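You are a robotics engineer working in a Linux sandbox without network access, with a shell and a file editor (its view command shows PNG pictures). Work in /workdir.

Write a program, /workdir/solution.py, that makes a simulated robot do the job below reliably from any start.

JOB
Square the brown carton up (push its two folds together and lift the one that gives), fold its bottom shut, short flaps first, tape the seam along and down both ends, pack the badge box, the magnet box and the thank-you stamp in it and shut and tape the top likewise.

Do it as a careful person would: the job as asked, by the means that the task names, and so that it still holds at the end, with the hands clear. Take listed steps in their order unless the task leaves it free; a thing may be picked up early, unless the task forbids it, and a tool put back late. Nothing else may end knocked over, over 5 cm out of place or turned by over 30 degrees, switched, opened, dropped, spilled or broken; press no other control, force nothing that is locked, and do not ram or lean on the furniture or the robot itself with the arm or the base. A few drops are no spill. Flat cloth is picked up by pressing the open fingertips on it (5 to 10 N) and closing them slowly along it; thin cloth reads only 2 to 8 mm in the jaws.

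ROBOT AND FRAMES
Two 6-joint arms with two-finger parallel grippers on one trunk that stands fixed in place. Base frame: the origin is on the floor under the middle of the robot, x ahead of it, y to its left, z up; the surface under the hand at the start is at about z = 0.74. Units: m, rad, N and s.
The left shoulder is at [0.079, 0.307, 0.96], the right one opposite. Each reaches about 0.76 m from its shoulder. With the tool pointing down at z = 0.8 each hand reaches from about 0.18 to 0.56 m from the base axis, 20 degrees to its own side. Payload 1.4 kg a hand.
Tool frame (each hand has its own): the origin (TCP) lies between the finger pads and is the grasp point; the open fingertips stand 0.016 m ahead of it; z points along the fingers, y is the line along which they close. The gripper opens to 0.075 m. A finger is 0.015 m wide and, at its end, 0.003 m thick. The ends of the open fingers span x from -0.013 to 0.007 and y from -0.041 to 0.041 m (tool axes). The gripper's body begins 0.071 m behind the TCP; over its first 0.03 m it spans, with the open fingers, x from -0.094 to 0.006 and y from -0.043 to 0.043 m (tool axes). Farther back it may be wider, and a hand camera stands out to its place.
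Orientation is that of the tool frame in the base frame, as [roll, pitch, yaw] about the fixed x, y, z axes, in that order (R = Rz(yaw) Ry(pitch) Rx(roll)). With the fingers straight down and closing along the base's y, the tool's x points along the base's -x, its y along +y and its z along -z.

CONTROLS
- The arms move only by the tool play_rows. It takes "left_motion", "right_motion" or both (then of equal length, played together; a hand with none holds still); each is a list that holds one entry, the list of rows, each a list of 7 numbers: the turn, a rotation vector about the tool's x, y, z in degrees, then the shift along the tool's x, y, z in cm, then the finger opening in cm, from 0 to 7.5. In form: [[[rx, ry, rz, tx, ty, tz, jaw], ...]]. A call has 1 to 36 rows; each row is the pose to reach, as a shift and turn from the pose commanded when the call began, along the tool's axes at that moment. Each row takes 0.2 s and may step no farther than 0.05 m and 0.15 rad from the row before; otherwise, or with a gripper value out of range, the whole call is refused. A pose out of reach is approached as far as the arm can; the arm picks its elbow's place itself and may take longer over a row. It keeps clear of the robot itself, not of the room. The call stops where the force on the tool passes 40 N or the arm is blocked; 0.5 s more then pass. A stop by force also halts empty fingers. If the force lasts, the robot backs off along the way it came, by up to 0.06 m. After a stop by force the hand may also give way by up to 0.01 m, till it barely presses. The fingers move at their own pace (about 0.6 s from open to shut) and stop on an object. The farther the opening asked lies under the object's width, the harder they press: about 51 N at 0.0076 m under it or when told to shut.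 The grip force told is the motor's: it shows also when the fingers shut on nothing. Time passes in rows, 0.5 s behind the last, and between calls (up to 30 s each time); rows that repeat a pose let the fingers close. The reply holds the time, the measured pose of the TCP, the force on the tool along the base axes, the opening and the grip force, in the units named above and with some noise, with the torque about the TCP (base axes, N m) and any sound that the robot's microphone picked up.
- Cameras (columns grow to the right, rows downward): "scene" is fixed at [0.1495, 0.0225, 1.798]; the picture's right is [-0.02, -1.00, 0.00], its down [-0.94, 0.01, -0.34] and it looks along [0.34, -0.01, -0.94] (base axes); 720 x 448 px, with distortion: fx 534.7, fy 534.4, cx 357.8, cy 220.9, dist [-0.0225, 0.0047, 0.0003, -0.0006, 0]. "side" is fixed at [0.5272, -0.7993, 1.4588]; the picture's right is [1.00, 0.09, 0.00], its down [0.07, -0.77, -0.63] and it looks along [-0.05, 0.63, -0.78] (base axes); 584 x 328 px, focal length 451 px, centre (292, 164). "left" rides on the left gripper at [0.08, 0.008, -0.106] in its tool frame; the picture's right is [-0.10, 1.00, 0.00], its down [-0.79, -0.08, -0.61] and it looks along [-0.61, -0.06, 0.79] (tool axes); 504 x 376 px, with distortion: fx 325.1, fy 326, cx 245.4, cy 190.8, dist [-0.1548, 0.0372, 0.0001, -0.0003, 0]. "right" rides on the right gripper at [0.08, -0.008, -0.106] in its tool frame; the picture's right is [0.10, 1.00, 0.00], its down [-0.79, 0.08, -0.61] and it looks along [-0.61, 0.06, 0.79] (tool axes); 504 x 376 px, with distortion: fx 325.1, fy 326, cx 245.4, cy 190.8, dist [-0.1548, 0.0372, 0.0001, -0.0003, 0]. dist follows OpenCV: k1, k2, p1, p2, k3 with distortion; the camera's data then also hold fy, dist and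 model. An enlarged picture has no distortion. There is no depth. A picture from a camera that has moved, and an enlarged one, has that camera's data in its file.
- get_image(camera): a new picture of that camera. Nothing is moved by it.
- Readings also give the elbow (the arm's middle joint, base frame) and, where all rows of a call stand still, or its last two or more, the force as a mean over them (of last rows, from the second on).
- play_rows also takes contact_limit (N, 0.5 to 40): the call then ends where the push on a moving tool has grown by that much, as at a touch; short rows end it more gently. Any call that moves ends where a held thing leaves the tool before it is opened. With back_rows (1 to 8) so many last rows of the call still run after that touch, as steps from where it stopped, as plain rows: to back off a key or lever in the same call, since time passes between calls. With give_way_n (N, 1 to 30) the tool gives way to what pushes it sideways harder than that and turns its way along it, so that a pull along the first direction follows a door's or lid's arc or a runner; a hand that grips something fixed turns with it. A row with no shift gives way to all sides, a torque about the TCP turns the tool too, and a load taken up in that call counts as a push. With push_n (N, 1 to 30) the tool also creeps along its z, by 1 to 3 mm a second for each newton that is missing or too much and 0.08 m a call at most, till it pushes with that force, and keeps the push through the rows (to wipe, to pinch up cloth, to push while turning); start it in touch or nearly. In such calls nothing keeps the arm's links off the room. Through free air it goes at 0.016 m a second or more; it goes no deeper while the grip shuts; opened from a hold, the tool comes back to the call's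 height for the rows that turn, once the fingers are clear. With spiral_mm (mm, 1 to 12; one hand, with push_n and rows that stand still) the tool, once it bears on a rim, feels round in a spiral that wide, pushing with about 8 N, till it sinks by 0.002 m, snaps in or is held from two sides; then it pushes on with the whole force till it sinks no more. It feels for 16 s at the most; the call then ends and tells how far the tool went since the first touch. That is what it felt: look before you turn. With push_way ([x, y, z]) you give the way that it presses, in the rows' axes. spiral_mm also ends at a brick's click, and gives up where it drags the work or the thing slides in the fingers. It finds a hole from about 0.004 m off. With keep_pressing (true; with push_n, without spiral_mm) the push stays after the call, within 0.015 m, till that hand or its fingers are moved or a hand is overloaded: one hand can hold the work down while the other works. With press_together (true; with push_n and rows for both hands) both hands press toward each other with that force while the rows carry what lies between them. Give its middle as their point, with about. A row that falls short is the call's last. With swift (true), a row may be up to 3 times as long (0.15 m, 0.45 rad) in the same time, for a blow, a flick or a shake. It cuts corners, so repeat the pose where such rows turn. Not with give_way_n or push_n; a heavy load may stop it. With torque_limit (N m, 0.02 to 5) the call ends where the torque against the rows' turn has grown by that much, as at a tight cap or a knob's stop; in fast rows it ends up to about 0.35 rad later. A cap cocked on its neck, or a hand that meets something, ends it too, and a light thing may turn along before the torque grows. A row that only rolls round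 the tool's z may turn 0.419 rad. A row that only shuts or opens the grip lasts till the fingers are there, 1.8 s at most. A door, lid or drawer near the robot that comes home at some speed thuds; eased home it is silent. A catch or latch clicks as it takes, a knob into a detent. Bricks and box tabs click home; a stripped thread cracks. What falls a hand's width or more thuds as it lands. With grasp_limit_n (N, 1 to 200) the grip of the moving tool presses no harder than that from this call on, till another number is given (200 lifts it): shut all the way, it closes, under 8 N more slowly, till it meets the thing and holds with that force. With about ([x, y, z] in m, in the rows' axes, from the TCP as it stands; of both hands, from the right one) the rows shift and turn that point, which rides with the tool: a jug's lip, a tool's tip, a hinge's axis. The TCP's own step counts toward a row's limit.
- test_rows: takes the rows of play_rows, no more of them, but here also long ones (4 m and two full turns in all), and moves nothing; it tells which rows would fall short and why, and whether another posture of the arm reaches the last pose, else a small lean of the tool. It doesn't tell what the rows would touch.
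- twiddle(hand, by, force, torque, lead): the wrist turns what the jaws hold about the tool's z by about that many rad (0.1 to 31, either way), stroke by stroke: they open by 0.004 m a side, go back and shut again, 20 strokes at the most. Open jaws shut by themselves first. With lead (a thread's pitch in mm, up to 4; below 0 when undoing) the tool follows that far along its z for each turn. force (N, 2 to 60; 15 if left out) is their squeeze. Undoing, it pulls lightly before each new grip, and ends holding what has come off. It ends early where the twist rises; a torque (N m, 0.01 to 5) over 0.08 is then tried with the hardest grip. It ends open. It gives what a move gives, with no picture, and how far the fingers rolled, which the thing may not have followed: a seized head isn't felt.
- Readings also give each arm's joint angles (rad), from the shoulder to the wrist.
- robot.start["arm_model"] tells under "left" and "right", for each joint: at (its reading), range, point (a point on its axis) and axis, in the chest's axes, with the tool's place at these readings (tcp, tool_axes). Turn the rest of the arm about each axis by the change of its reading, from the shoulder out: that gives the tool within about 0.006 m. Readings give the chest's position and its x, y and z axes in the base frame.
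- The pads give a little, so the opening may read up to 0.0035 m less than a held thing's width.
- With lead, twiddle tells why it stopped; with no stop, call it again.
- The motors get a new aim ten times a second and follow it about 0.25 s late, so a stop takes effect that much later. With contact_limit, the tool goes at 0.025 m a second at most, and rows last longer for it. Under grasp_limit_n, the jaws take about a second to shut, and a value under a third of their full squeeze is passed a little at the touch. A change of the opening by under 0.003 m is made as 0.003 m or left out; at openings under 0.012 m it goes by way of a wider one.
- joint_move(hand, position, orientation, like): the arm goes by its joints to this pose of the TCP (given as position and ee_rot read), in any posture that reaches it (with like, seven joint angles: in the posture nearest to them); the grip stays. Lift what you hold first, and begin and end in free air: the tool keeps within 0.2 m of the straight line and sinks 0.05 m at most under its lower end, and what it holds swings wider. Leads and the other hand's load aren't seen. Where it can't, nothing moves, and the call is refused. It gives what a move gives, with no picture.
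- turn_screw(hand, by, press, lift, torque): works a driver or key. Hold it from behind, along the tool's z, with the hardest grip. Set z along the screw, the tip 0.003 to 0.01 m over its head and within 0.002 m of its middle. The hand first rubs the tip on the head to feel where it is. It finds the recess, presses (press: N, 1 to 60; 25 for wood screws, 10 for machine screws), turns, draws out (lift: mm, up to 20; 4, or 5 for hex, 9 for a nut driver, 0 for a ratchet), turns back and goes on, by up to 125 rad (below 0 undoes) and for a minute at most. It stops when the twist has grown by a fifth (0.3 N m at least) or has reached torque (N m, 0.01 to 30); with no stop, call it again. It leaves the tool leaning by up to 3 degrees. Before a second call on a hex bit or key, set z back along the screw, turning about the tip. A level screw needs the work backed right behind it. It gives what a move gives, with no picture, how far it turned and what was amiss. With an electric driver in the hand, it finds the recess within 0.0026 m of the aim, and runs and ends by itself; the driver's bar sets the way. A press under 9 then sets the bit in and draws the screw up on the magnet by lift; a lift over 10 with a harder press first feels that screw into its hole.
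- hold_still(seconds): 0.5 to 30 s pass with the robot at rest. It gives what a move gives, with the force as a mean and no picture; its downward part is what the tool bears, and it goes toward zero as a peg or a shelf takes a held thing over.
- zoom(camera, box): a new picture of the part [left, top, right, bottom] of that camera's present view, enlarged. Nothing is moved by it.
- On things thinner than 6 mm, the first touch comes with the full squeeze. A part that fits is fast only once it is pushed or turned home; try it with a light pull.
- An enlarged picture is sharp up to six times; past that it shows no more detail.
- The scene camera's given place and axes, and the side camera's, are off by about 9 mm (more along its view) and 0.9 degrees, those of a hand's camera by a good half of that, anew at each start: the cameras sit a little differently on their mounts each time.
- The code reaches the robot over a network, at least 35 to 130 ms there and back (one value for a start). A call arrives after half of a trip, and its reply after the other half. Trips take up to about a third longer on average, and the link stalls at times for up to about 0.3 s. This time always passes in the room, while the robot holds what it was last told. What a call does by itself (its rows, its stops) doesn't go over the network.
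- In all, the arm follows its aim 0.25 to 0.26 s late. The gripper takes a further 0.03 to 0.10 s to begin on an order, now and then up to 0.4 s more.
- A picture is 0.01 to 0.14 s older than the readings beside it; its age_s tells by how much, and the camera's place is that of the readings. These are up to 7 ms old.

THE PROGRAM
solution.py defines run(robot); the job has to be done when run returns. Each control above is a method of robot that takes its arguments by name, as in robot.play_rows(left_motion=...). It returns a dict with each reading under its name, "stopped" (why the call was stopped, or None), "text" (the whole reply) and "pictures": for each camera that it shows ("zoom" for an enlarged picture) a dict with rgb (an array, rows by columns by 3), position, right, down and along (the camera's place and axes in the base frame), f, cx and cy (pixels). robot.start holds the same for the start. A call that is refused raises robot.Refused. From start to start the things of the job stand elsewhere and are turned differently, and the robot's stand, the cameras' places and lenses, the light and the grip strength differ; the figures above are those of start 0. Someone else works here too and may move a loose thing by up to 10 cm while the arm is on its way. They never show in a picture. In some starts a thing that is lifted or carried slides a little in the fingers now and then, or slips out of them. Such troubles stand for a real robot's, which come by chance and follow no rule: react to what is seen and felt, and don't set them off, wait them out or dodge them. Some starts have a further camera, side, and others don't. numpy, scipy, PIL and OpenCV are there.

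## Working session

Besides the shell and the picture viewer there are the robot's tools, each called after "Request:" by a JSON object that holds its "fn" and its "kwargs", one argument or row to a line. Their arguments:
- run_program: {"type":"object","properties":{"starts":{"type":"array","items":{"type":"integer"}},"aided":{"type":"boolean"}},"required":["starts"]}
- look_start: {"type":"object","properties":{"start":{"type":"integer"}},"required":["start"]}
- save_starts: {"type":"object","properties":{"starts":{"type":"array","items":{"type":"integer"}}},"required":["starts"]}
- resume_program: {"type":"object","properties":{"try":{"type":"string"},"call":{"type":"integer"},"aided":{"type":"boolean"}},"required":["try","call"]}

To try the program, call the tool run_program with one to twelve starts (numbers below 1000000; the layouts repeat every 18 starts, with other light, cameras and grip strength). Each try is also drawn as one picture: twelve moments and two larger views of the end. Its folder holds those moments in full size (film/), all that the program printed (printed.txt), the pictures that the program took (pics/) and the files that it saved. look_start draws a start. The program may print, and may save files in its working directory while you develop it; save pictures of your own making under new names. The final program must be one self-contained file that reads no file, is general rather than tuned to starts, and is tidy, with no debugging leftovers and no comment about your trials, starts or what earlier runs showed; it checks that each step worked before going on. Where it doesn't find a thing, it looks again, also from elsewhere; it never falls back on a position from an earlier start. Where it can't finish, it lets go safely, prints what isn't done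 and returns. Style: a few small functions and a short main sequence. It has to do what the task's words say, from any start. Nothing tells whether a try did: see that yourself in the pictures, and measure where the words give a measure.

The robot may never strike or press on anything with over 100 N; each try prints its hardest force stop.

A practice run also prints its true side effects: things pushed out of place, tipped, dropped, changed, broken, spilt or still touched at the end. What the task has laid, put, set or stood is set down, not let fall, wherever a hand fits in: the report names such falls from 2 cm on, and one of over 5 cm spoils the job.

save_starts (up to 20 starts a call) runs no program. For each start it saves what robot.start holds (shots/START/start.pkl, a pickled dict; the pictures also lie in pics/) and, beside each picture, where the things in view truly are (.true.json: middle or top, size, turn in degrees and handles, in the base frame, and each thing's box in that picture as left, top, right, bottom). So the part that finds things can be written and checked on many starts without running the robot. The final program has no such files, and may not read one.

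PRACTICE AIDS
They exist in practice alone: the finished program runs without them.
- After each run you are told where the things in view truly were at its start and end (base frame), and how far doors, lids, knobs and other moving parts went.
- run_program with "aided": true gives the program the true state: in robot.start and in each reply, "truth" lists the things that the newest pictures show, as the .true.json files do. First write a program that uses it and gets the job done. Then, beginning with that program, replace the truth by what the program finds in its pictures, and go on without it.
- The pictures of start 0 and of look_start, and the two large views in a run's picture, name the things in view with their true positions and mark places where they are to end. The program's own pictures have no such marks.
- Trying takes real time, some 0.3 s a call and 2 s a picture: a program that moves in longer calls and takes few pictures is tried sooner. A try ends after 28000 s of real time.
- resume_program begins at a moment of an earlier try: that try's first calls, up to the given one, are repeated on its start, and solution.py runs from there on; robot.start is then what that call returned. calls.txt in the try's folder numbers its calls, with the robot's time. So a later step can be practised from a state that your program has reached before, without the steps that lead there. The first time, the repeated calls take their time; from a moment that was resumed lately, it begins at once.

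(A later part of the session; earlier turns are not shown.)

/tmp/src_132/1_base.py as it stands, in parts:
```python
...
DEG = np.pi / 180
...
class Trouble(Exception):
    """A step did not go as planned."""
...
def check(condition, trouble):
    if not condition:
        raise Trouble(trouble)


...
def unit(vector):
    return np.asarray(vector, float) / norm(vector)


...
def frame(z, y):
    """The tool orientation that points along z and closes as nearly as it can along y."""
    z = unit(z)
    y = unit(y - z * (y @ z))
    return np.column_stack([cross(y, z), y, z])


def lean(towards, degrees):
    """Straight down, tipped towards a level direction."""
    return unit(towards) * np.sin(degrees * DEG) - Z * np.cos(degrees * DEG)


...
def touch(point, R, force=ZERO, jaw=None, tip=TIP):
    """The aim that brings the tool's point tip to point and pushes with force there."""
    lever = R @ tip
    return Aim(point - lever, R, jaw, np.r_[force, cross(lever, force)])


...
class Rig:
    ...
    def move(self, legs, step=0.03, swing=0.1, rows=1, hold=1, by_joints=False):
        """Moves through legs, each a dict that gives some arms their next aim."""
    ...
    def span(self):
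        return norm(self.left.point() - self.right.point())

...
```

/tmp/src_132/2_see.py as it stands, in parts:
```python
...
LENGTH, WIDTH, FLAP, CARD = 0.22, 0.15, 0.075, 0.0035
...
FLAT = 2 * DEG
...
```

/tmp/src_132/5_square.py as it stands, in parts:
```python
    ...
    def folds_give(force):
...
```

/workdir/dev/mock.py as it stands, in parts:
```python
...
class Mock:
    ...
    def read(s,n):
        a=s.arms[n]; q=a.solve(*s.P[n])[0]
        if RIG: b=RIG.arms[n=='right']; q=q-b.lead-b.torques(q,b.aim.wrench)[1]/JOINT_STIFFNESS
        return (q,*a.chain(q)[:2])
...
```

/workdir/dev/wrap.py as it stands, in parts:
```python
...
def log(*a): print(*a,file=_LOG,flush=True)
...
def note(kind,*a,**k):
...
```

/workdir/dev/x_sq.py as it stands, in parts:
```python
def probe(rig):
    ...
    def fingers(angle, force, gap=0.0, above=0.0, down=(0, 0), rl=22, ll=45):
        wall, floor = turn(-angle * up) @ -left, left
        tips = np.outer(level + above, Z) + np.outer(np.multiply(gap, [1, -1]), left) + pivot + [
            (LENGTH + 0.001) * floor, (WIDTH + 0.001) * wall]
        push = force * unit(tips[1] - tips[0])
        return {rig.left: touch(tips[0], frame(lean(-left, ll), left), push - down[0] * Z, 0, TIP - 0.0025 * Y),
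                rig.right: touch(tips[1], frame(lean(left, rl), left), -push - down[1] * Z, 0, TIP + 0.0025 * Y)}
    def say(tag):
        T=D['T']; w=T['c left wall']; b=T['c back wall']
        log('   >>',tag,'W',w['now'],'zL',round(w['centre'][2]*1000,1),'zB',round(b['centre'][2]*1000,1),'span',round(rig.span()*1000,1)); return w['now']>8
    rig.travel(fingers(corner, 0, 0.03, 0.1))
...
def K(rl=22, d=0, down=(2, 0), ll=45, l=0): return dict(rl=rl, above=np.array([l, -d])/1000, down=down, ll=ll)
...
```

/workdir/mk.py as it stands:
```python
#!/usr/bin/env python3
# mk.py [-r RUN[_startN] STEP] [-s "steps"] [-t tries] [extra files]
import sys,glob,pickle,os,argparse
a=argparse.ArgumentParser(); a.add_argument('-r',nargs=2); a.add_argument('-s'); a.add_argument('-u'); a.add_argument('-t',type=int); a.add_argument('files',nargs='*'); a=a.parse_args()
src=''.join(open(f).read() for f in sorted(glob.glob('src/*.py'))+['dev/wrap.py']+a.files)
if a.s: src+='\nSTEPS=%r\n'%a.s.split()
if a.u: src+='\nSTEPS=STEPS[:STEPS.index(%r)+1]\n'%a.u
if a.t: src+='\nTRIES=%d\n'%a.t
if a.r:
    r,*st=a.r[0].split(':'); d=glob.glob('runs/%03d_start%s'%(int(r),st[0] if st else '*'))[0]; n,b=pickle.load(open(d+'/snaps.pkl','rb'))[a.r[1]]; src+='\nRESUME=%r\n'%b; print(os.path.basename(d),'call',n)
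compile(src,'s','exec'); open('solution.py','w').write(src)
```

```bash
cd /workdir && grep -v "pic " runs/134_start94/log.txt | cut -c1-170 | tail -52
```

```text
== probe #95 104s 
#96 106s rest 
  lying [ 402.7 -116.5   17.6    3.5] 1.0 [0.43, 0.53, 0.55, 1.0, 1.0] true 
  flat [ 402.7 -116.7   17.6] err [0 0] 0.0
#100 111s slide_flat |l[380 -12 828] e[-6 1 -2]1d F[-3 2 0] g0 |r[415 -221 828] e[-3 -1 -2]1d F[1 -1 2] g0 
#101 113s slide_flat |l[380 -11 751] e[-6 2 1]1d F[-1 1 7] g0 |r[411 -221 751] e[-8 -1 1]2d F[-2 -2 12] g0 
#102 116s slide_flat |l[405 26 752] e[4 -3 1]1d F[2 -3 4] g0 |r[375 -184 754] e[6 -5 3]2d F[4 -2 6] g0 
#103 117s slide_flat |l[407 26 821] e[5 -3 1]2d F[-1 0 -1] g0 |r[376 -182 820] e[7 -3 0]2d F[1 0 -2] g0 
#104 120s rest 
  flat [397.8 -86.6   2.3] err [0 0] 0.1
#107 123s probe |l[383 134 835] e[-6 3 -6]2d F[0 0 1] g0 |r[402 -304 848] e[-4 1 -4]1d F[-3 1 -1] g0 
#108 125s probe |l[387 116 755] e[-3 0 -2]1d F[1 -1 2] g0 |r[405 -290 766] e[-1 0 -1]0d F[1 0 1] g0 
#109 127s probe |l[385 111 740] e[-5 1 0]1d F[-2 2 7] g0 |r[403 -287 738] e[-3 0 0]0d F[0 -2 8] g0 
#110 129s probe |l[385 113 740] e[-4 1 0]1d F[-2 1 5] g0 |r[401 -260 742] e[-3 2 -4]1d F[3 -2 -1] g0 
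#111 131s probe |l[384 112 740] e[-5 0 0]1d F[-3 8 5] g0 |r[400 -261 741] e[-5 3 -4]1d F[1 -7 -3] g0 
   >> edge22 start W 2.0 zL 748.0 zB 751.0 span 372.5
#112 132s probe |l[385 112 737] e[-4 0 -3]1d F[-4 24 1] g0 |r[402 -259 762] e[-3 3 -2]1d F[0 -24 0] g0 
   >> edge22 9 24 {'rl': 22, 'above': array([0., 0.]), 'down': (2.5, -0.7), 'll': 45} W 2.0 zL 753.0 zB 766.0 span 372.3
#113 134s probe |l[387 112 737] e[-2 0 -3]1d F[-3 24 -1] g0 |r[402 -257 780] e[-2 1 -2]1d F[1 -24 0] g0 
   >> edge22 16 24 {'rl': 22, 'above': array([0., 0.]), 'down': (2, 0), 'll': 45} W 2.0 zL 756.0 zB 779.0 span 372.0
#114 136s probe |l[388 113 736] e[-2 1 -3]2d F[-3 24 -3] g0 |r[406 -250 813] e[1 -6 -3]1d F[1 -25 3] g0 
   >> edge22 30 24 {'rl': 22, 'above': array([0., 0.]), 'down': (2, 0), 'll': 45} W 2.0 zL 763.0 zB 802.0 span 371.2
#115 138s probe |l[389 114 736] e[-1 2 -3]2d F[-4 26 -5] g0 |r[410 -241 841] e[6 -20 -5]4d F[1 -27 5] g0 
   >> edge22 45 24 {'rl': 22, 'above': array([0., 0.]), 'down': (2, 0), 'll': 45} W 2.0 zL 769.0 zB 822.0 span 371.1
#116 142s probe |l[390 114 739] e[0 2 -1]0d F[0 7 4] g0 |r[400 -260 744] e[-5 4 -1]1d F[0 -5 1] g0 
   >> usual start W 2.0 zL 749.0 zB 755.0 span 373.6
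#117 144s probe |l[389 114 737] e[-1 2 -3]1d F[-4 25 2] g0 |r[400 -257 762] e[-4 5 -2]1d F[1 -23 0] g0 
   >> usual 9 24 {'rl': 22, 'above': array([0., 0.]), 'down': (2.5, -0.7), 'll': 45} W 2.0 zL 753.0 zB 766.0 span 372.4
#118 145s probe |l[390 114 737] e[0 2 -3]1d F[-3 24 0] g0 |r[408 -255 779] e[3 3 -1]2d F[3 -24 1] g0 
   >> usual 16 24 {'rl': 15, 'above': array([ 0.   , -0.003]), 'down': (2, 0), 'll': 45} W 2.0 zL 757.0 zB 778.0 span 372.1
#119 147s probe |l[390 114 736] e[0 2 -3]1d F[-3 25 -3] g0 |r[409 -252 804] e[5 -8 -4]1d F[1 -26 2] g0 
   >> usual 30 24 {'rl': 4, 'above': array([ 0.   , -0.009]), 'down': (2, 0), 'll': 45} W 2.0 zL 761.0 zB 795.0 span 373.1
#120 149s probe |l[390 115 736] e[0 3 -3]2d F[-3 26 -4] g0 |r[411 -243 837] e[7 -22 -1]4d F[0 -26 5] g0 
   >> usual 45 24 {'rl': 4, 'above': array([ 0.   , -0.009]), 'down': (2, 0), 'll': 45} W 2.0 zL 768.0 zB 819.0 span 372.8
#121 151s probe |l[389 107 742] e[-1 -4 2]1d F[-3 26 0] g0 |r[409 -201 861] e[5 18 22]4d F[1 -18 22] g0 
   >> usual 45 24 {'rl': -6, 'above': array([ 0.   , -0.009]), 'down': (2, 0), 'll': 45} W 59.7 zL 816.0 zB 876.0 span 330.7
== end #121 151s 
```

```bash
cd /workdir && python3 - <<'EOF'
s=open('dev/x_sq.py').read()
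s=s[:s.index('F=24')]+'''
VARIANTS=[]
for F in (11,14,17,20,24):
    VARIANTS+=[(f'F{F}', [(9,F,K(down=(2.5,-0.7))),(16,F,K(15,3)),(30,F,K(4,9)),(30,F,K(-6,9)),(30,F,K(-14,9)),(45,F,K(-14,9)),(60,F,K(-14,9))])]
'''
s=s.replace("log('   >>',tag,","log('   >>',tag.replace('array',''),")
open('dev/x_sq.py','w').write(s)
EOF
./mk.py -r 133:94 square -s "probe" -t 1 dev/x_sq.py
```

```text
133_start94 call 95
```

Request:
{"fn": "resume_program", "kwargs": {
  "try": "133_start94",
  "call": 95,
  "aided": true
}}

```text
start 94: the program ran to its end; ended at 144 s after 23 calls; force stops 0; side effects: order carton is still touched; order carton right is still touched; order carton left is still touched; picture: runs/135_start94/film.png
truly, at the start (base frame, m): brown carton middle [0.392, -0.045, 0.742], turned -72.0 degrees; badge box middle [0.528, 0.114, 0.755], turned -4.0 degrees; brown carton inside top [0.35, -0.058, 0.818], turned -72.0 degrees; magnet box middle [0.347, 0.152, 0.757], turned -2.0 degrees; thank-you stamp middle [0.393, 0.279, 0.752], turned 84.0 degrees; brown carton left bottom flap middle [0.3, -0.037, 0.748], turned to 0.0 degrees (shut 90.0, open 0.0); brown carton front bottom flap middle [0.307, -0.072, 0.742], turned to 0.0 degrees (shut 90.0, open 0.0); brown carton left wall middle [0.381, -0.011, 0.748], turned to 2.0 degrees (shut 90.0, open 0.0); brown carton back bottom flap middle [0.353, -0.215, 0.751], turned to 0.0 degrees (shut 90.0, open 0.0); brown carton left top flap middle [0.462, 0.015, 0.748], turned to 0.0 degrees (shut 90.0, open 0.0); brown carton back wall middle [0.438, -0.188, 0.751], turned to 178.0 degrees (shut 90.0, open 0.0); brown carton front top flap middle [0.477, -0.018, 0.742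], turned to 0.0 degrees (shut 90.0, open 0.0); brown carton back top flap middle [0.522, -0.16, 0.751], turned to 0.0 degrees (shut 90.0, open 0.0); leaflet middle [0.705, -0.039, 0.873], turned -91.0 degrees; teal tape gun middle [0.397, -0.436, 0.769], turned 2.0 degrees
truly, at the end (base frame, m): brown carton middle [0.411, -0.002, 0.743], turned -88.0 degrees; badge box middle [0.489, 0.328, 0.755], turned 0.0 degrees; brown carton inside top [0.366, -0.005, 0.82], turned -88.0 degrees; magnet box middle [0.391, 0.326, 0.757], turned 1.0 degrees; thank-you stamp middle [0.285, 0.323, 0.752], turned 1.0 degrees; brown carton left wall middle [0.408, 0.076, 0.815], turned to 64.3 degrees (shut 90.0, open 0.0); brown carton right wall middle [0.416, -0.147, 0.81], turned to 64.3 degrees (shut 90.0, open 0.0); brown carton left bottom flap middle [0.323, 0.073, 0.815], turned to -0.0 degrees (shut 90.0, open 0.0); brown carton back wall middle [0.413, -0.069, 0.881], turned to 115.7 degrees (shut 90.0, open 0.0); brown carton right bottom flap middle [0.331, -0.15, 0.81], turned to -0.0 degrees (shut 90.0, open 0.0); brown carton left top flap middle [0.493, 0.079, 0.815], turned to -0.0 degrees (shut 90.0, open 0.0); brown carton right top flap middle [0.501, -0.144, 0.81], turned to -0.0 degrees (shut 90.0, open 0.0); brown carton back bottom flap middle [0.324, -0.072, 0.881], turned to -0.0 degrees (shut 90.0, open 0.0); brown carton front bottom flap middle [0.322, -0.005, 0.744], turned to 0.5 degrees (shut 90.0, open 0.0); brown carton back top flap middle [0.502, -0.066, 0.881], turned to 0.0 degrees (shut 90.0, open 0.0); brown carton front top flap middle [0.5, 0.001, 0.744], turned to 0.2 degrees (shut 90.0, open 0.0)
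truly, parts that move: brown carton left bottom flap turns from 90 (shut) to 0 (open) degrees: 0 at the start, 0 to 0 on the way, -0 at the end; brown carton front bottom flap turns from 90 (shut) to 0 (open) degrees: 0 at the start, 0 to 0.5 on the way, 0.5 at the end; brown carton left wall turns from 90 (shut) to 0 (open) degrees: 2 at the start, 2 to 64.3 on the way, 64.3 at the end; brown carton back bottom flap turns from 90 (shut) to 0 (open) degrees: 0 at the start, 0 to 0 on the way, -0 at the end; brown carton left top flap turns from 90 (shut) to 0 (open) degrees: 0 at the start, 0 to 0 on the way, -0 at the end; brown carton back wall turns from 90 (shut) to 0 (open) degrees: 178 at the start, 115.7 to 178 on the way, 115.7 at the end; brown carton front top flap turns from 90 (shut) to 0 (open) degrees: 0 at the start, 0 to 0.2 on the way, 0.2 at the end; brown carton back top flap turns from 90 (shut) to 0 (open) degrees: 0 at the start, 0 to 0 on the way, 0 at the end
```

```bash
cd /workdir && grep -v "pic " runs/135_start94/log.txt | sed -n '14,$p' | sed -e "s/'above'.*}//" | cut -c1-130 | paste - - | cut -c1-200 | tail -42
```

```text
#110 129s probe |l[386 113 740] e[-4 1 0]1d F[-1 1 5] g0 |r[402 -260 742] e[-3 2 -4]1d F[3 -2 -1] g0 	#111 131s probe |l[385 112 739] e[-5 0 0]1d F[-3 8 5] g0 |r[401 -260 742] e[-5 3 -4]1d F[1 -7 -3] 
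   >> F11 start W 2.0 zL 748.0 zB 751.0 span 372.5	#112 133s probe |l[384 112 739] e[-5 0 -1]1d F[-3 13 5] g0 |r[401 -259 761] e[-4 3 -3]1d F[-1 -11 -1] g0 
   >> F11 9 11 {'rl': 22,  W 2.0 zL 752.0 zB 764.0 span 371.8	#113 134s probe |l[384 112 739] e[-5 0 -1]1d F[-3 12 4] g0 |r[405 -257 777] e[0 0 -3]1d F[3 -11 0] g0 
   >> F11 16 11 {'rl': 15,  W 2.0 zL 755.0 zB 776.0 span 372.2	#114 136s probe |l[385 112 738] e[-5 0 -1]1d F[-3 12 1] g0 |r[405 -254 804] e[0 -10 -4]2d F[1 -12 0] g0 
   >> F11 30 11 {'rl': 4,  W 2.0 zL 761.0 zB 794.0 span 372.3	#115 138s probe |l[385 112 738] e[-5 0 -1]1d F[-3 12 2] g0 |r[405 -253 809] e[0 -9 1]1d F[-3 -15 2] g0 
   >> F11 30 11 {'rl': -6,  W 2.0 zL 762.0 zB 799.0 span 373.1	#116 140s probe |l[385 112 738] e[-5 0 -1]1d F[-4 12 2] g0 |r[406 -254 810] e[1 -11 2]2d F[-2 -15 3] g0 
   >> F11 30 11 {'rl': -14,  W 2.0 zL 762.0 zB 799.0 span 374.4	#117 142s probe |l[385 113 738] e[-5 0 -1]1d F[-3 14 0] g0 |r[405 -245 843] e[1 -25 3]5d F[1 -17 3] g0 
   >> F11 45 11 {'rl': -14,  W 2.0 zL 768.0 zB 821.0 span 373.6	#118 144s probe |l[386 109 740] e[-4 -3 1]1d F[-2 12 0] g0 |r[401 -186 871] e[-2 3 7]1d F[-1 -10 11] g0 
   >> F11 60 11 {'rl': -14,  W 64.1 zL 815.0 zB 881.0 span 322.9	== end #118 144s 
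```

```bash
cd /workdir && for r in 133_start101 126_start69; do grep "bend_corners\|lying" runs/$r/log.txt | grep -v pic | tail -24 | cut -c1-175 | grep -v "W2 " ; echo; done
```

```text
#143 198s bend_corners |l[398 139 752] e[-4 51 -136]0d F[3 1 -3] g0 |r[399 -57 864] e[-3 -1 -2]1d F[-3 -4 0] g0 C[405 46 825] el0 az-89 W107 B-1/1/1/0 T0/0/0/0
#144 203s bend_corners |l[400 99 876] e[-2 9 -12]3d F[0 4 -3] g0 |r[398 -63 864] e[-3 -6 -2]2d F[-2 -5 -1] g0 C[408 20 888] el0 az87 W135 B-1/1/1/0 T0/0/0/0
#145 208s bend_corners |l[399 153 742] e[-3 -1 -1]1d F[-2 -1 1] g0 |r[400 -133 864] e[-2 0 -5]1d F[4 1 1] g0 C[404 14 818] el0 az89 W83 B-1/1/1/0 T0/0/0/0
#146 209s bend_corners |l[412 196 787] e[10 3 3]2d F[0 -1 -1] g0 |r[405 -172 907] e[3 0 -2]1d F[0 0 -1] g0 C[404 14 818] el0 az89 W83 B-1/1/1/0 T0/0/0/0
  lying [403.1  10.2  -0.5  83.1] 0.95 [0.05, 0.18, 0.89, 0.91, 0.91, 0.95] true C[404 14 818] el0 az89 W83 B-1/1/1/0 T0/0/0/0
#149 215s bend_corners |l[399 167 842] e[-6 1 -5]2d F[-1 0 1] g0 |r[398 -145 967] e[-4 -1 -5]1d F[-3 -2 -2] g0 C[404 14 818] el0 az89 W83 B-1/1/1/0 T0/0/0/0
#150 217s bend_corners |l[400 152 760] e[-4 2 -3]1d F[2 1 1] g0 |r[400 -131 885] e[-2 -2 -1]0d F[1 -1 1] g0 C[404 14 818] el0 az89 W83 B-1/1/1/0 T0/0/0/0
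#151 219s bend_corners |l[401 138 746] e[-3 1 -2]1d F[0 1 0] g0 |r[401 -117 870] e[-1 -1 -1]0d F[-3 -2 0] g0 C[404 14 818] el0 az89 W83 B-1/1/1/0 T0/0/0/0
#152 225s bend_corners |l[406 96 881] e[1 11 -11]3d F[0 4 -3] g0 |r[399 -67 865] e[-3 -8 -1]3d F[-1 -6 0] g0 C[404 16 883] el0 az88 W135 B-1/1/1/0 T0/0/0/0
#153 230s bend_corners |l[402 149 746] e[-3 -1 -2]1d F[-1 0 1] g0 |r[401 -138 867] e[-1 -1 -3]1d F[3 1 0] g0 C[401 15 818] el0 az89 W89 B-1/1/1/0 T0/0/0/0
#154 231s bend_corners |l[414 192 792] e[8 2 4]1d F[0 0 -1] g0 |r[402 -177 910] e[0 -1 0]1d F[0 0 -2] g0 C[401 15 818] el0 az89 W89 B-1/1/1/0 T0/0/0/0
  lying [399.9  12.9  -1.   88.2] 0.89 [0.04, 0.17, 0.87, 0.89, 0.89, 0.89] true C[401 15 818] el0 az89 W89 B-1/1/1/0 T0/0/0/0

#115 149s bend_corners |l[382 136 742] e[-5 0 -3]1d F[1 -1 0] g0 |r[395 -141 886] e[4 8 19]4d F[1 -1 10] g0 C[393 -8 816] el0 az-89 W77 B0/0/0/0 T0/0/0/0
#116 150s bend_corners |l[396 178 786] e[9 2 1]2d F[0 -2 -1] g0 |r[393 -186 905] e[2 3 -2]1d F[-1 1 0] g0 C[393 -9 816] el0 az-89 W76 B0/0/0/0 T0/0/0/0
  lying [393.1 -11.3   0.2  76.8] 0.89 [0.31, 0.63, 0.65, 0.88, 0.89, 0.89] true C[393 -9 816] el0 az-89 W76 B0/0/0/0 T0/0/0/0
#119 156s bend_corners |l[386 150 843] e[-7 -1 -5]2d F[0 0 1] g0 |r[393 -171 967] e[-1 1 -2]1d F[-2 -2 -1] g0 C[393 -9 816] el0 az-89 W76 B0/0/0/0 T0/0/0/0
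#120 157s bend_corners |l[391 137 761] e[-2 0 -2]1d F[1 1 1] g0 |r[393 -158 880] e[0 -1 -4]1d F[1 0 1] g0 C[393 -9 816] el0 az-89 W76 B0/0/0/0 T0/0/0/0
#121 159s bend_corners |l[389 123 747] e[-4 0 -1]0d F[0 1 1] g0 |r[394 -147 868] e[0 -3 -1]1d F[-3 -1 -1] g0 C[393 -9 816] el0 az-89 W76 B0/0/0/0 T0/0/0/0
#122 166s bend_corners |l[393 84 881] e[-1 12 -10]3d F[0 4 -3] g0 |r[389 -83 865] e[-4 -9 -2]3d F[-1 -4 1] g0 C[394 2 881] el0 az88 W135 B0/0/0/0 T0/0/0/0
#123 171s bend_corners |l[388 136 745] e[-5 -1 -3]1d F[0 -1 0] g0 |r[391 -149 867] e[-2 1 -3]1d F[2 2 0] g0 C[390 2 818] el0 az89 W90 B0/0/0/0 T0/0/0/0
#124 172s bend_corners |l[404 176 788] e[11 -1 0]2d F[0 0 0] g0 |r[400 -191 910] e[5 -2 0]1d F[0 0 -1] g0 C[390 2 818] el0 az89 W90 B0/0/0/0 T0/0/0/0
  lying [389.7   8.9  -1.   82.9] 0.84 [0.22, 0.25, 0.79, 0.82, 0.83, 0.84] true C[390 2 818] el0 az89 W90 B0/0/0/0 T0/0/0/0
#127 178s bend_corners |l[384 165 840] e[-9 1 -7]3d F[0 0 1] g0 |r[386 -143 967] e[-1 2 -4]1d F[-3 0 -1] g0 C[390 2 818] el0 az89 W90 B0/0/0/0 T0/0/0/0
#128 180s bend_corners |l[389 151 759] e[-4 2 -4]1d F[0 0 2] g0 |r[389 -132 883] e[2 -1 -3]1d F[1 0 1] g0 C[390 2 818] el0 az89 W90 B0/0/0/0 T0/0/0/0
#129 182s bend_corners |l[390 137 747] e[-3 1 -1]1d F[0 1 1] g0 |r[388 -120 870] e[1 -2 -1]0d F[-2 -1 0] g0 C[390 2 818] el0 az89 W90 B0/0/0/0 T0/0/0/0
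#130 187s bend_corners |l[390 95 879] e[-2 11 -13]3d F[1 5 -3] g0 |r[384 -72 865] e[-4 -11 -2]3d F[-2 -6 0] g0 C[389 13 880] el0 az87 W135 B0/0/0/0 T0/0/0/0
#131 192s bend_corners |l[390 148 746] e[-2 -1 -2]0d F[-2 0 0] g0 |r[386 -138 865] e[-1 0 -5]1d F[3 2 0] g0 C[386 16 818] el0 az88 W91 B0/0/0/0 T0/0/0/0
#132 194s bend_corners |l[405 191 792] e[11 2 4]2d F[0 0 -1] g0 |r[395 -176 911] e[8 1 1]1d F[-1 0 -3] g0 C[386 16 818] el0 az88 W91 B0/0/0/0 T0/0/0/0
  lying [386.9  25.7  -2.5  81.9] 0.79 [0.22, 0.25, 0.69, 0.77, 0.77, 0.79] true C[386 16 818] el0 az88 W91 B0/0/0/0 T0/0/0/0
#135 199s bend_corners |l[387 182 839] e[-7 0 -8]2d F[1 0 1] g0 |r[380 -129 965] e[0 0 -6]1d F[-2 -2 -2] g0 C[386 16 818] el0 az88 W91 B0/0/0/0 T0/0/0/0
#136 201s bend_corners |l[387 168 759] e[-7 1 -3]1d F[0 1 1] g0 |r[382 -119 884] e[1 -4 -2]1d F[0 0 1] g0 C[386 16 818] el0 az88 W91 B0/0/0/0 T0/0/0/0
#137 203s bend_corners |l[389 154 746] e[-4 0 -2]1d F[-1 1 1] g0 |r[383 -104 870] e[1 -2 -1]0d F[-3 -2 0] g0 C[386 16 818] el0 az88 W91 B0/0/0/0 T0/0/0/0
#138 209s bend_corners |l[393 113 883] e[2 11 -9]3d F[1 5 -2] g0 |r[381 -54 865] e[-3 -11 -2]3d F[-2 -5 1] g0 C[389 31 882] el0 az85 W135 B0/0/0/0 T0/0/0/0
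#139 214s bend_corners |l[395 167 747] e[1 0 -1]0d F[-2 0 2] g0 |r[379 -120 868] e[-1 -1 -2]0d F[3 1 0] g0 C[384 34 818] el0 az87 W92 B0/0/0/0 T0/0/0/0
#140 215s bend_corners |l[406 209 791] e[9 2 3]2d F[0 0 -2] g0 |r[385 -158 909] e[6 1 -1]1d F[0 0 -1] g0 C[384 34 818] el0 az87 W92 B0/0/0/0 T0/0/0/0
  lying [386.1  46.1  -3.9  80.9] 0.77 [0.24, 0.28, 0.36, 0.66, 0.75, 0.77] true C[384 34 818] el0 az87 W92 B0/0/0/0 T0/0/0/0
```

```bash
cd /workdir && cat > /tmp/e1.py <<'EOF'
def sub(p,a,b):
    s=open(p).read(); assert s.count(a)==1,(p,a,s.count(a)); open(p,'w').write(s.replace(a,b))
import glob
p=glob.glob('src/5_square*')[0]
sub(p,'''    def fingers(angle, force, gap=0.0, above=0.0, down=(0, 0)):
''','''    def fingers(angle, force, gap=0.0, above=0.0, down=(0, 0), overhang=0):
''')
sub(p,'''np.interp(angle, [0.35, 1.35], [0, 1])
''','''np.interp(angle, [0.35, 1.35], [0, not overhang])
''')
sub(p,'''                rig.right: touch(tips[1], frame(lean(left, 4 + 18 * early + 4 * late) + 0.15 * late * up, left),
''','''                rig.right: touch(tips[1], frame(lean(left, tilt) + 0.15 * late * up, left),
''')
sub(p,'''        push = force * unit(tips[1] - tips[0])
''','''        push, tilt = force * unit(tips[1] - tips[0]), 4 + 18 * early + 4 * late - overhang
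''')
sub(p,'''    def folds_give(force):
''','''    def push_and_lift(force):
        """The angle at which the folds give, if they do; they need less of a push the higher one is lifted."""
''')
sub(p,'''        flat = rig.span()
        note('span', flat)  #dev
        check(abs(flat - LENGTH - WIDTH) < 0.025, 'the folds are not between the fingers')
''','''        check(abs(rig.span() - LENGTH - WIDTH) < 0.025, 'the folds are not between the fingers')
''')
sub(p,'''        rig.move([fingers(16 * DEG, force, down=(2, 0)), fingers(30 * DEG, force - 4, down=(1, 0))], step=0.008)
        note('span', force, flat, rig.span())  #dev
        return flat - rig.span() > 0.005
''','''        rig.move([fingers(16 * DEG, force, down=(2, 0))], step=0.008, hold=0)
        for angle, less, overhang in (30, 4, 0), (45, 6, 14), (60, 10, 18):
            rig.move([fingers(angle * DEG, force - less, down=(1 + bool(overhang), 0), overhang=overhang)], step=0.008)
            note('span', force, angle, flat, rig.span())  #dev
            if flat - rig.span() > 0.005:
                return angle * DEG
        rig.move([fingers(30 * DEG, 10, down=(2, 0), overhang=1)], step=0.012, hold=0)
        return None
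''')
sub(p,'''        if not any(map(folds_give, (24, 28, 30))):
            rig.move([fingers(corner, 8), fingers(corner, 0, 0.01)], step=0.01)
            raise Trouble('the folds did not give')
    rig.move([fingers(angle * DEG, np.interp(angle, [35, 50, 70, 105], [9, 6, 4, 2]))
              for angle in range(42, 147, 8) if angle * DEG > corner + 0.05], step=0.012, hold=5)
    rig.move([fingers(angle * DEG, 1.5) for angle in range(138, 105, -8)]
             + [fingers(95 * DEG, 0), fingers(80 * DEG, 0, 0.015)], step=0.012, hold=0)
''','''        corner = push_and_lift(22) or push_and_lift(28)
        if not corner:
            rig.move([fingers(FLAT, 8), fingers(FLAT, 0, 0.01)], step=0.01)
            raise Trouble('the folds did not give')
    for start in corner, 106 * DEG:
        rig.move([fingers(angle * DEG, np.interp(angle, [35, 50, 70, 105], [9, 6, 4, 2]))
                  for angle in range(42, 147, 8) if angle * DEG > start + 0.05], step=0.012, hold=5)
        rig.move([fingers(angle * DEG, 1.5) for angle in range(138, 105, -8)], step=0.012, hold=0)
    rig.move([fingers(95 * DEG, 0), fingers(80 * DEG, 0, 0.015)], step=0.012, hold=0)
''')
EOF
python3 /tmp/e1.py && ./mk.py -r 133:94 square -s "square" -t 2
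```

```text
133_start94 call 95
```

Request:
{"fn": "resume_program", "kwargs": {
  "try": "133_start94",
  "call": 95,
  "aided": true
}}

```text
start 94: the program ran to its end; ended at 197 s after 40 calls; force stops 0; side effects: none; picture: runs/136_start94/film.png
truly, at the start (base frame, m): brown carton middle [0.392, -0.045, 0.742], turned -72.0 degrees; badge box middle [0.528, 0.114, 0.755], turned -4.0 degrees; brown carton inside top [0.35, -0.058, 0.818], turned -72.0 degrees; magnet box middle [0.347, 0.152, 0.757], turned -2.0 degrees; thank-you stamp middle [0.393, 0.279, 0.752], turned 84.0 degrees; brown carton left bottom flap middle [0.3, -0.037, 0.748], turned to 0.0 degrees (shut 90.0, open 0.0); brown carton front bottom flap middle [0.307, -0.072, 0.742], turned to 0.0 degrees (shut 90.0, open 0.0); brown carton left wall middle [0.381, -0.011, 0.748], turned to 2.0 degrees (shut 90.0, open 0.0); brown carton back bottom flap middle [0.353, -0.215, 0.751], turned to 0.0 degrees (shut 90.0, open 0.0); brown carton left top flap middle [0.462, 0.015, 0.748], turned to 0.0 degrees (shut 90.0, open 0.0); brown carton back wall middle [0.438, -0.188, 0.751], turned to 178.0 degrees (shut 90.0, open 0.0); brown carton front top flap middle [0.477, -0.018, 0.742], turned to 0.0 degrees (shut 90.0, open 0.0); brown carton back top flap middle [0.522, -0.16, 0.751], turned to 0.0 degrees (shut 90.0, open 0.0); leaflet middle [0.705, -0.039, 0.873], turned -91.0 degrees; teal tape gun middle [0.397, -0.436, 0.769], turned 2.0 degrees
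truly, at the end (base frame, m): badge box middle [0.489, 0.328, 0.755], turned 0.0 degrees; brown carton inside top [0.366, 0.021, 0.818], turned -90.0 degrees; magnet box middle [0.391, 0.326, 0.757], turned 1.0 degrees; thank-you stamp middle [0.285, 0.323, 0.752], turned 1.0 degrees; teal tape gun middle [0.397, -0.436, 0.769], turned 2.0 degrees; brown carton left bottom flap middle [0.325, 0.135, 0.819], turned to -0.2 degrees (shut 90.0, open 0.0); brown carton left wall middle [0.41, 0.136, 0.819], turned to 92.1 degrees (shut 90.0, open 0.0); brown carton right bottom flap middle [0.326, -0.089, 0.819], turned to -0.0 degrees (shut 90.0, open 0.0); brown carton back bottom flap middle [0.322, 0.026, 0.895], turned to -0.0 degrees (shut 90.0, open 0.0); brown carton right wall middle [0.411, -0.088, 0.819], turned to 92.1 degrees (shut 90.0, open 0.0); brown carton left top flap middle [0.494, 0.136, 0.819], turned to -0.0 degrees (shut 90.0, open 0.0); brown carton back wall middle [0.41, 0.027, 0.895], turned to 87.9 degrees (shut 90.0, open 0.0); brown carton right top flap middle [0.496, -0.087, 0.819], turned to -0.0 degrees (shut 90.0, open 0.0); brown carton back top flap middle [0.499, 0.027, 0.895], turned to 0.0 degrees (shut 90.0, open 0.0)
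truly, parts that move: brown carton left bottom flap turns from 90 (shut) to 0 (open) degrees: 0 at the start, -0.2 to 0 on the way, -0.2 at the end; brown carton front bottom flap turns from 90 (shut) to 0 (open) degrees: 0 at the start, 0 to 0.6 on the way, 0.5 at the end; brown carton left wall turns from 90 (shut) to 0 (open) degrees: 2 at the start, 2 to 135 on the way, 92.1 at the end; brown carton back bottom flap turns from 90 (shut) to 0 (open) degrees: 0 at the start, 0 to 0 on the way, -0 at the end; brown carton left top flap turns from 90 (shut) to 0 (open) degrees: 0 at the start, 0 to 0 on the way, -0 at the end; brown carton back wall turns from 90 (shut) to 0 (open) degrees: 178 at the start, 45 to 178 on the way, 87.9 at the end; brown carton front top flap turns from 90 (shut) to 0 (open) degrees: 0 at the start, 0 to 1.2 on the way, 1.1 at the end; brown carton back top flap turns from 90 (shut) to 0 (open) degrees: 0 at the start, 0 to 0 on the way, 0 at the end
```

```bash
cd /workdir && grep -v "pic " runs/136_start94/log.txt | sed -n '14,$p' | cut -c1-170 | tail -42
```

```text
  level [-0.002 -0.002]
#110 129s bend_corners |l[385 113 740] e[-6 1 0]1d F[-2 1 5] g0 |r[400 -259 742] e[-4 2 -4]1d F[2 -2 -1] g0 
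#111 131s push_and_lift |l[384 112 739] e[-6 0 0]1d F[-2 8 4] g0 |r[398 -260 742] e[-5 3 -4]1d F[2 -6 -2] g0 
#112 133s push_and_lift |l[385 113 737] e[-6 1 -2]1d F[-2 23 2] g0 |r[400 -258 760] e[-4 4 -3]1d F[-1 -23 0] g0 
#113 134s push_and_lift |l[386 113 737] e[-5 1 -2]1d F[-3 22 -1] g0 |r[406 -256 778] e[2 1 -1]2d F[2 -22 1] g0 
#114 136s push_and_lift |l[387 113 738] e[-4 1 -2]2d F[2 21 -2] g0 |r[405 -254 803] e[2 -11 -3]2d F[0 -22 1] g0 
  span 22 30 0.3722243149542109 0.3727748206824815
#115 138s push_and_lift |l[390 114 742] e[-1 1 2]0d F[-4 16 0] g0 |r[411 -214 847] e[8 6 8]2d F[0 -14 11] g0 
  span 22 45 0.3722243149542109 0.3442079722775899
#116 143s bend_corners |l[389 115 755] e[-4 50 -136]0d F[1 1 -2] g0 |r[398 -81 863] e[0 -2 -2]1d F[-2 -3 1] g0 
#117 147s bend_corners |l[388 78 876] e[-5 12 -14]4d F[-1 5 -3] g0 |r[397 -88 862] e[0 -9 -2]3d F[-1 -5 -1] g0 
#118 151s bend_corners |l[386 119 743] e[-5 1 -2]1d F[0 1 0] g0 |r[396 -83 863] e[-2 -4 -2]2d F[-1 -2 1] g0 
#119 156s bend_corners |l[390 77 877] e[-3 11 -12]3d F[-1 5 -2] g0 |r[396 -89 862] e[-2 -9 -2]3d F[-2 -6 0] g0 
#120 159s bend_corners |l[386 119 743] e[-5 1 -2]1d F[0 1 0] g0 |r[396 -82 863] e[-1 -3 -1]1d F[-1 -1 1] g0 
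#121 162s bend_corners |l[388 128 743] e[-2 -2 -3]0d F[0 -1 -1] g0 |r[400 -156 864] e[-1 0 -3]1d F[4 2 0] g0 
#122 163s bend_corners |l[397 172 787] e[8 1 1]2d F[-1 0 0] g0 |r[406 -197 906] e[4 -1 -2]1d F[0 -1 -1] g0 
#123 166s rest 
  lying [399.6  11.5   2.4  79.5] 0.71 [0.02, 0.06, 0.43, 0.66, 0.69, 0.71] true C[400 1 818] el0 az-87 W90 B0/0/1/0 T0/0/1/0
#125 169s bend_corners |l[387 173 842] e[-6 2 -5]2d F[0 0 0] g0 |r[405 -146 966] e[-1 0 -4]1d F[-3 -1 -2] g0 C[400 1 818] el0 az-87 W90 B0/0/1/0 T0/0/1/0
#126 171s bend_corners |l[390 156 760] e[-4 0 -3]1d F[0 0 1] g0 |r[406 -133 884] e[0 -2 -1]0d F[1 0 0] g0 C[400 1 818] el0 az-87 W90 B0/0/1/0 T0/0/1/0
#127 173s bend_corners |l[387 143 745] e[-7 0 -3]2d F[0 0 2] g0 |r[403 -120 868] e[-2 -2 -2]1d F[-2 -1 0] g0 C[400 1 818] el0 az-87 W90 B0/0/1/0 T0/0/1/0
#128 179s bend_corners |l[394 103 879] e[-3 11 -13]3d F[0 5 -3] g0 |r[398 -65 866] e[-4 -11 0]3d F[-2 -6 0] g0 C[399 20 882] el0 az-90 W135 B0/0/0/0 T0/0/1/0
#129 183s bend_corners |l[390 142 747] e[-4 -1 -1]1d F[0 -1 1] g0 |r[398 -59 867] e[-4 -5 0]2d F[-2 -3 0] g0 C[398 42 816] el0 az-89 W105 B0/0/0/0 T0/0/1/0
#130 188s bend_corners |l[395 103 877] e[-2 12 -14]4d F[-1 5 -3] g0 |r[398 -66 866] e[-4 -11 0]3d F[-2 -6 1] g0 C[400 20 878] el0 az90 W135 B0/0/0/0 T0/0/1/0
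#131 191s bend_corners |l[391 141 749] e[-4 -2 1]1d F[0 0 1] g0 |r[398 -59 867] e[-4 -6 0]2d F[-1 -1 1] g0 C[399 41 816] el0 az-90 W105 B0/0/0/0 T0/0/1/0
#132 193s bend_corners |l[390 155 745] e[-4 -1 -3]1d F[1 -1 0] g0 |r[404 -131 866] e[-1 0 -4]1d F[4 2 1] g0 C[399 24 818] el0 az-90 W92 B0/0/0/0 T0/0/1/0
#133 194s bend_corners |l[402 198 791] e[9 2 3]2d F[0 -1 -2] g0 |r[410 -171 910] e[3 0 0]1d F[-1 0 -1] g0 C[399 24 818] el0 az-90 W92 B0/0/0/0 T0/0/1/0
#134 197s rest C[399 24 818] el0 az-90 W92 B0/0/0/0 T0/0/1/0
  lying [399.8  21.9  -0.   91.1] 0.6 [0.12, 0.38, 0.4, 0.6, 0.6, 0.6] true C[399 24 818] el0 az-90 W92 B0/0/0/0 T0/0/1/0
== end #135 197s C[399 24 818] el0 az-90 W92 B0/0/0/0 T0/0/1/0
```

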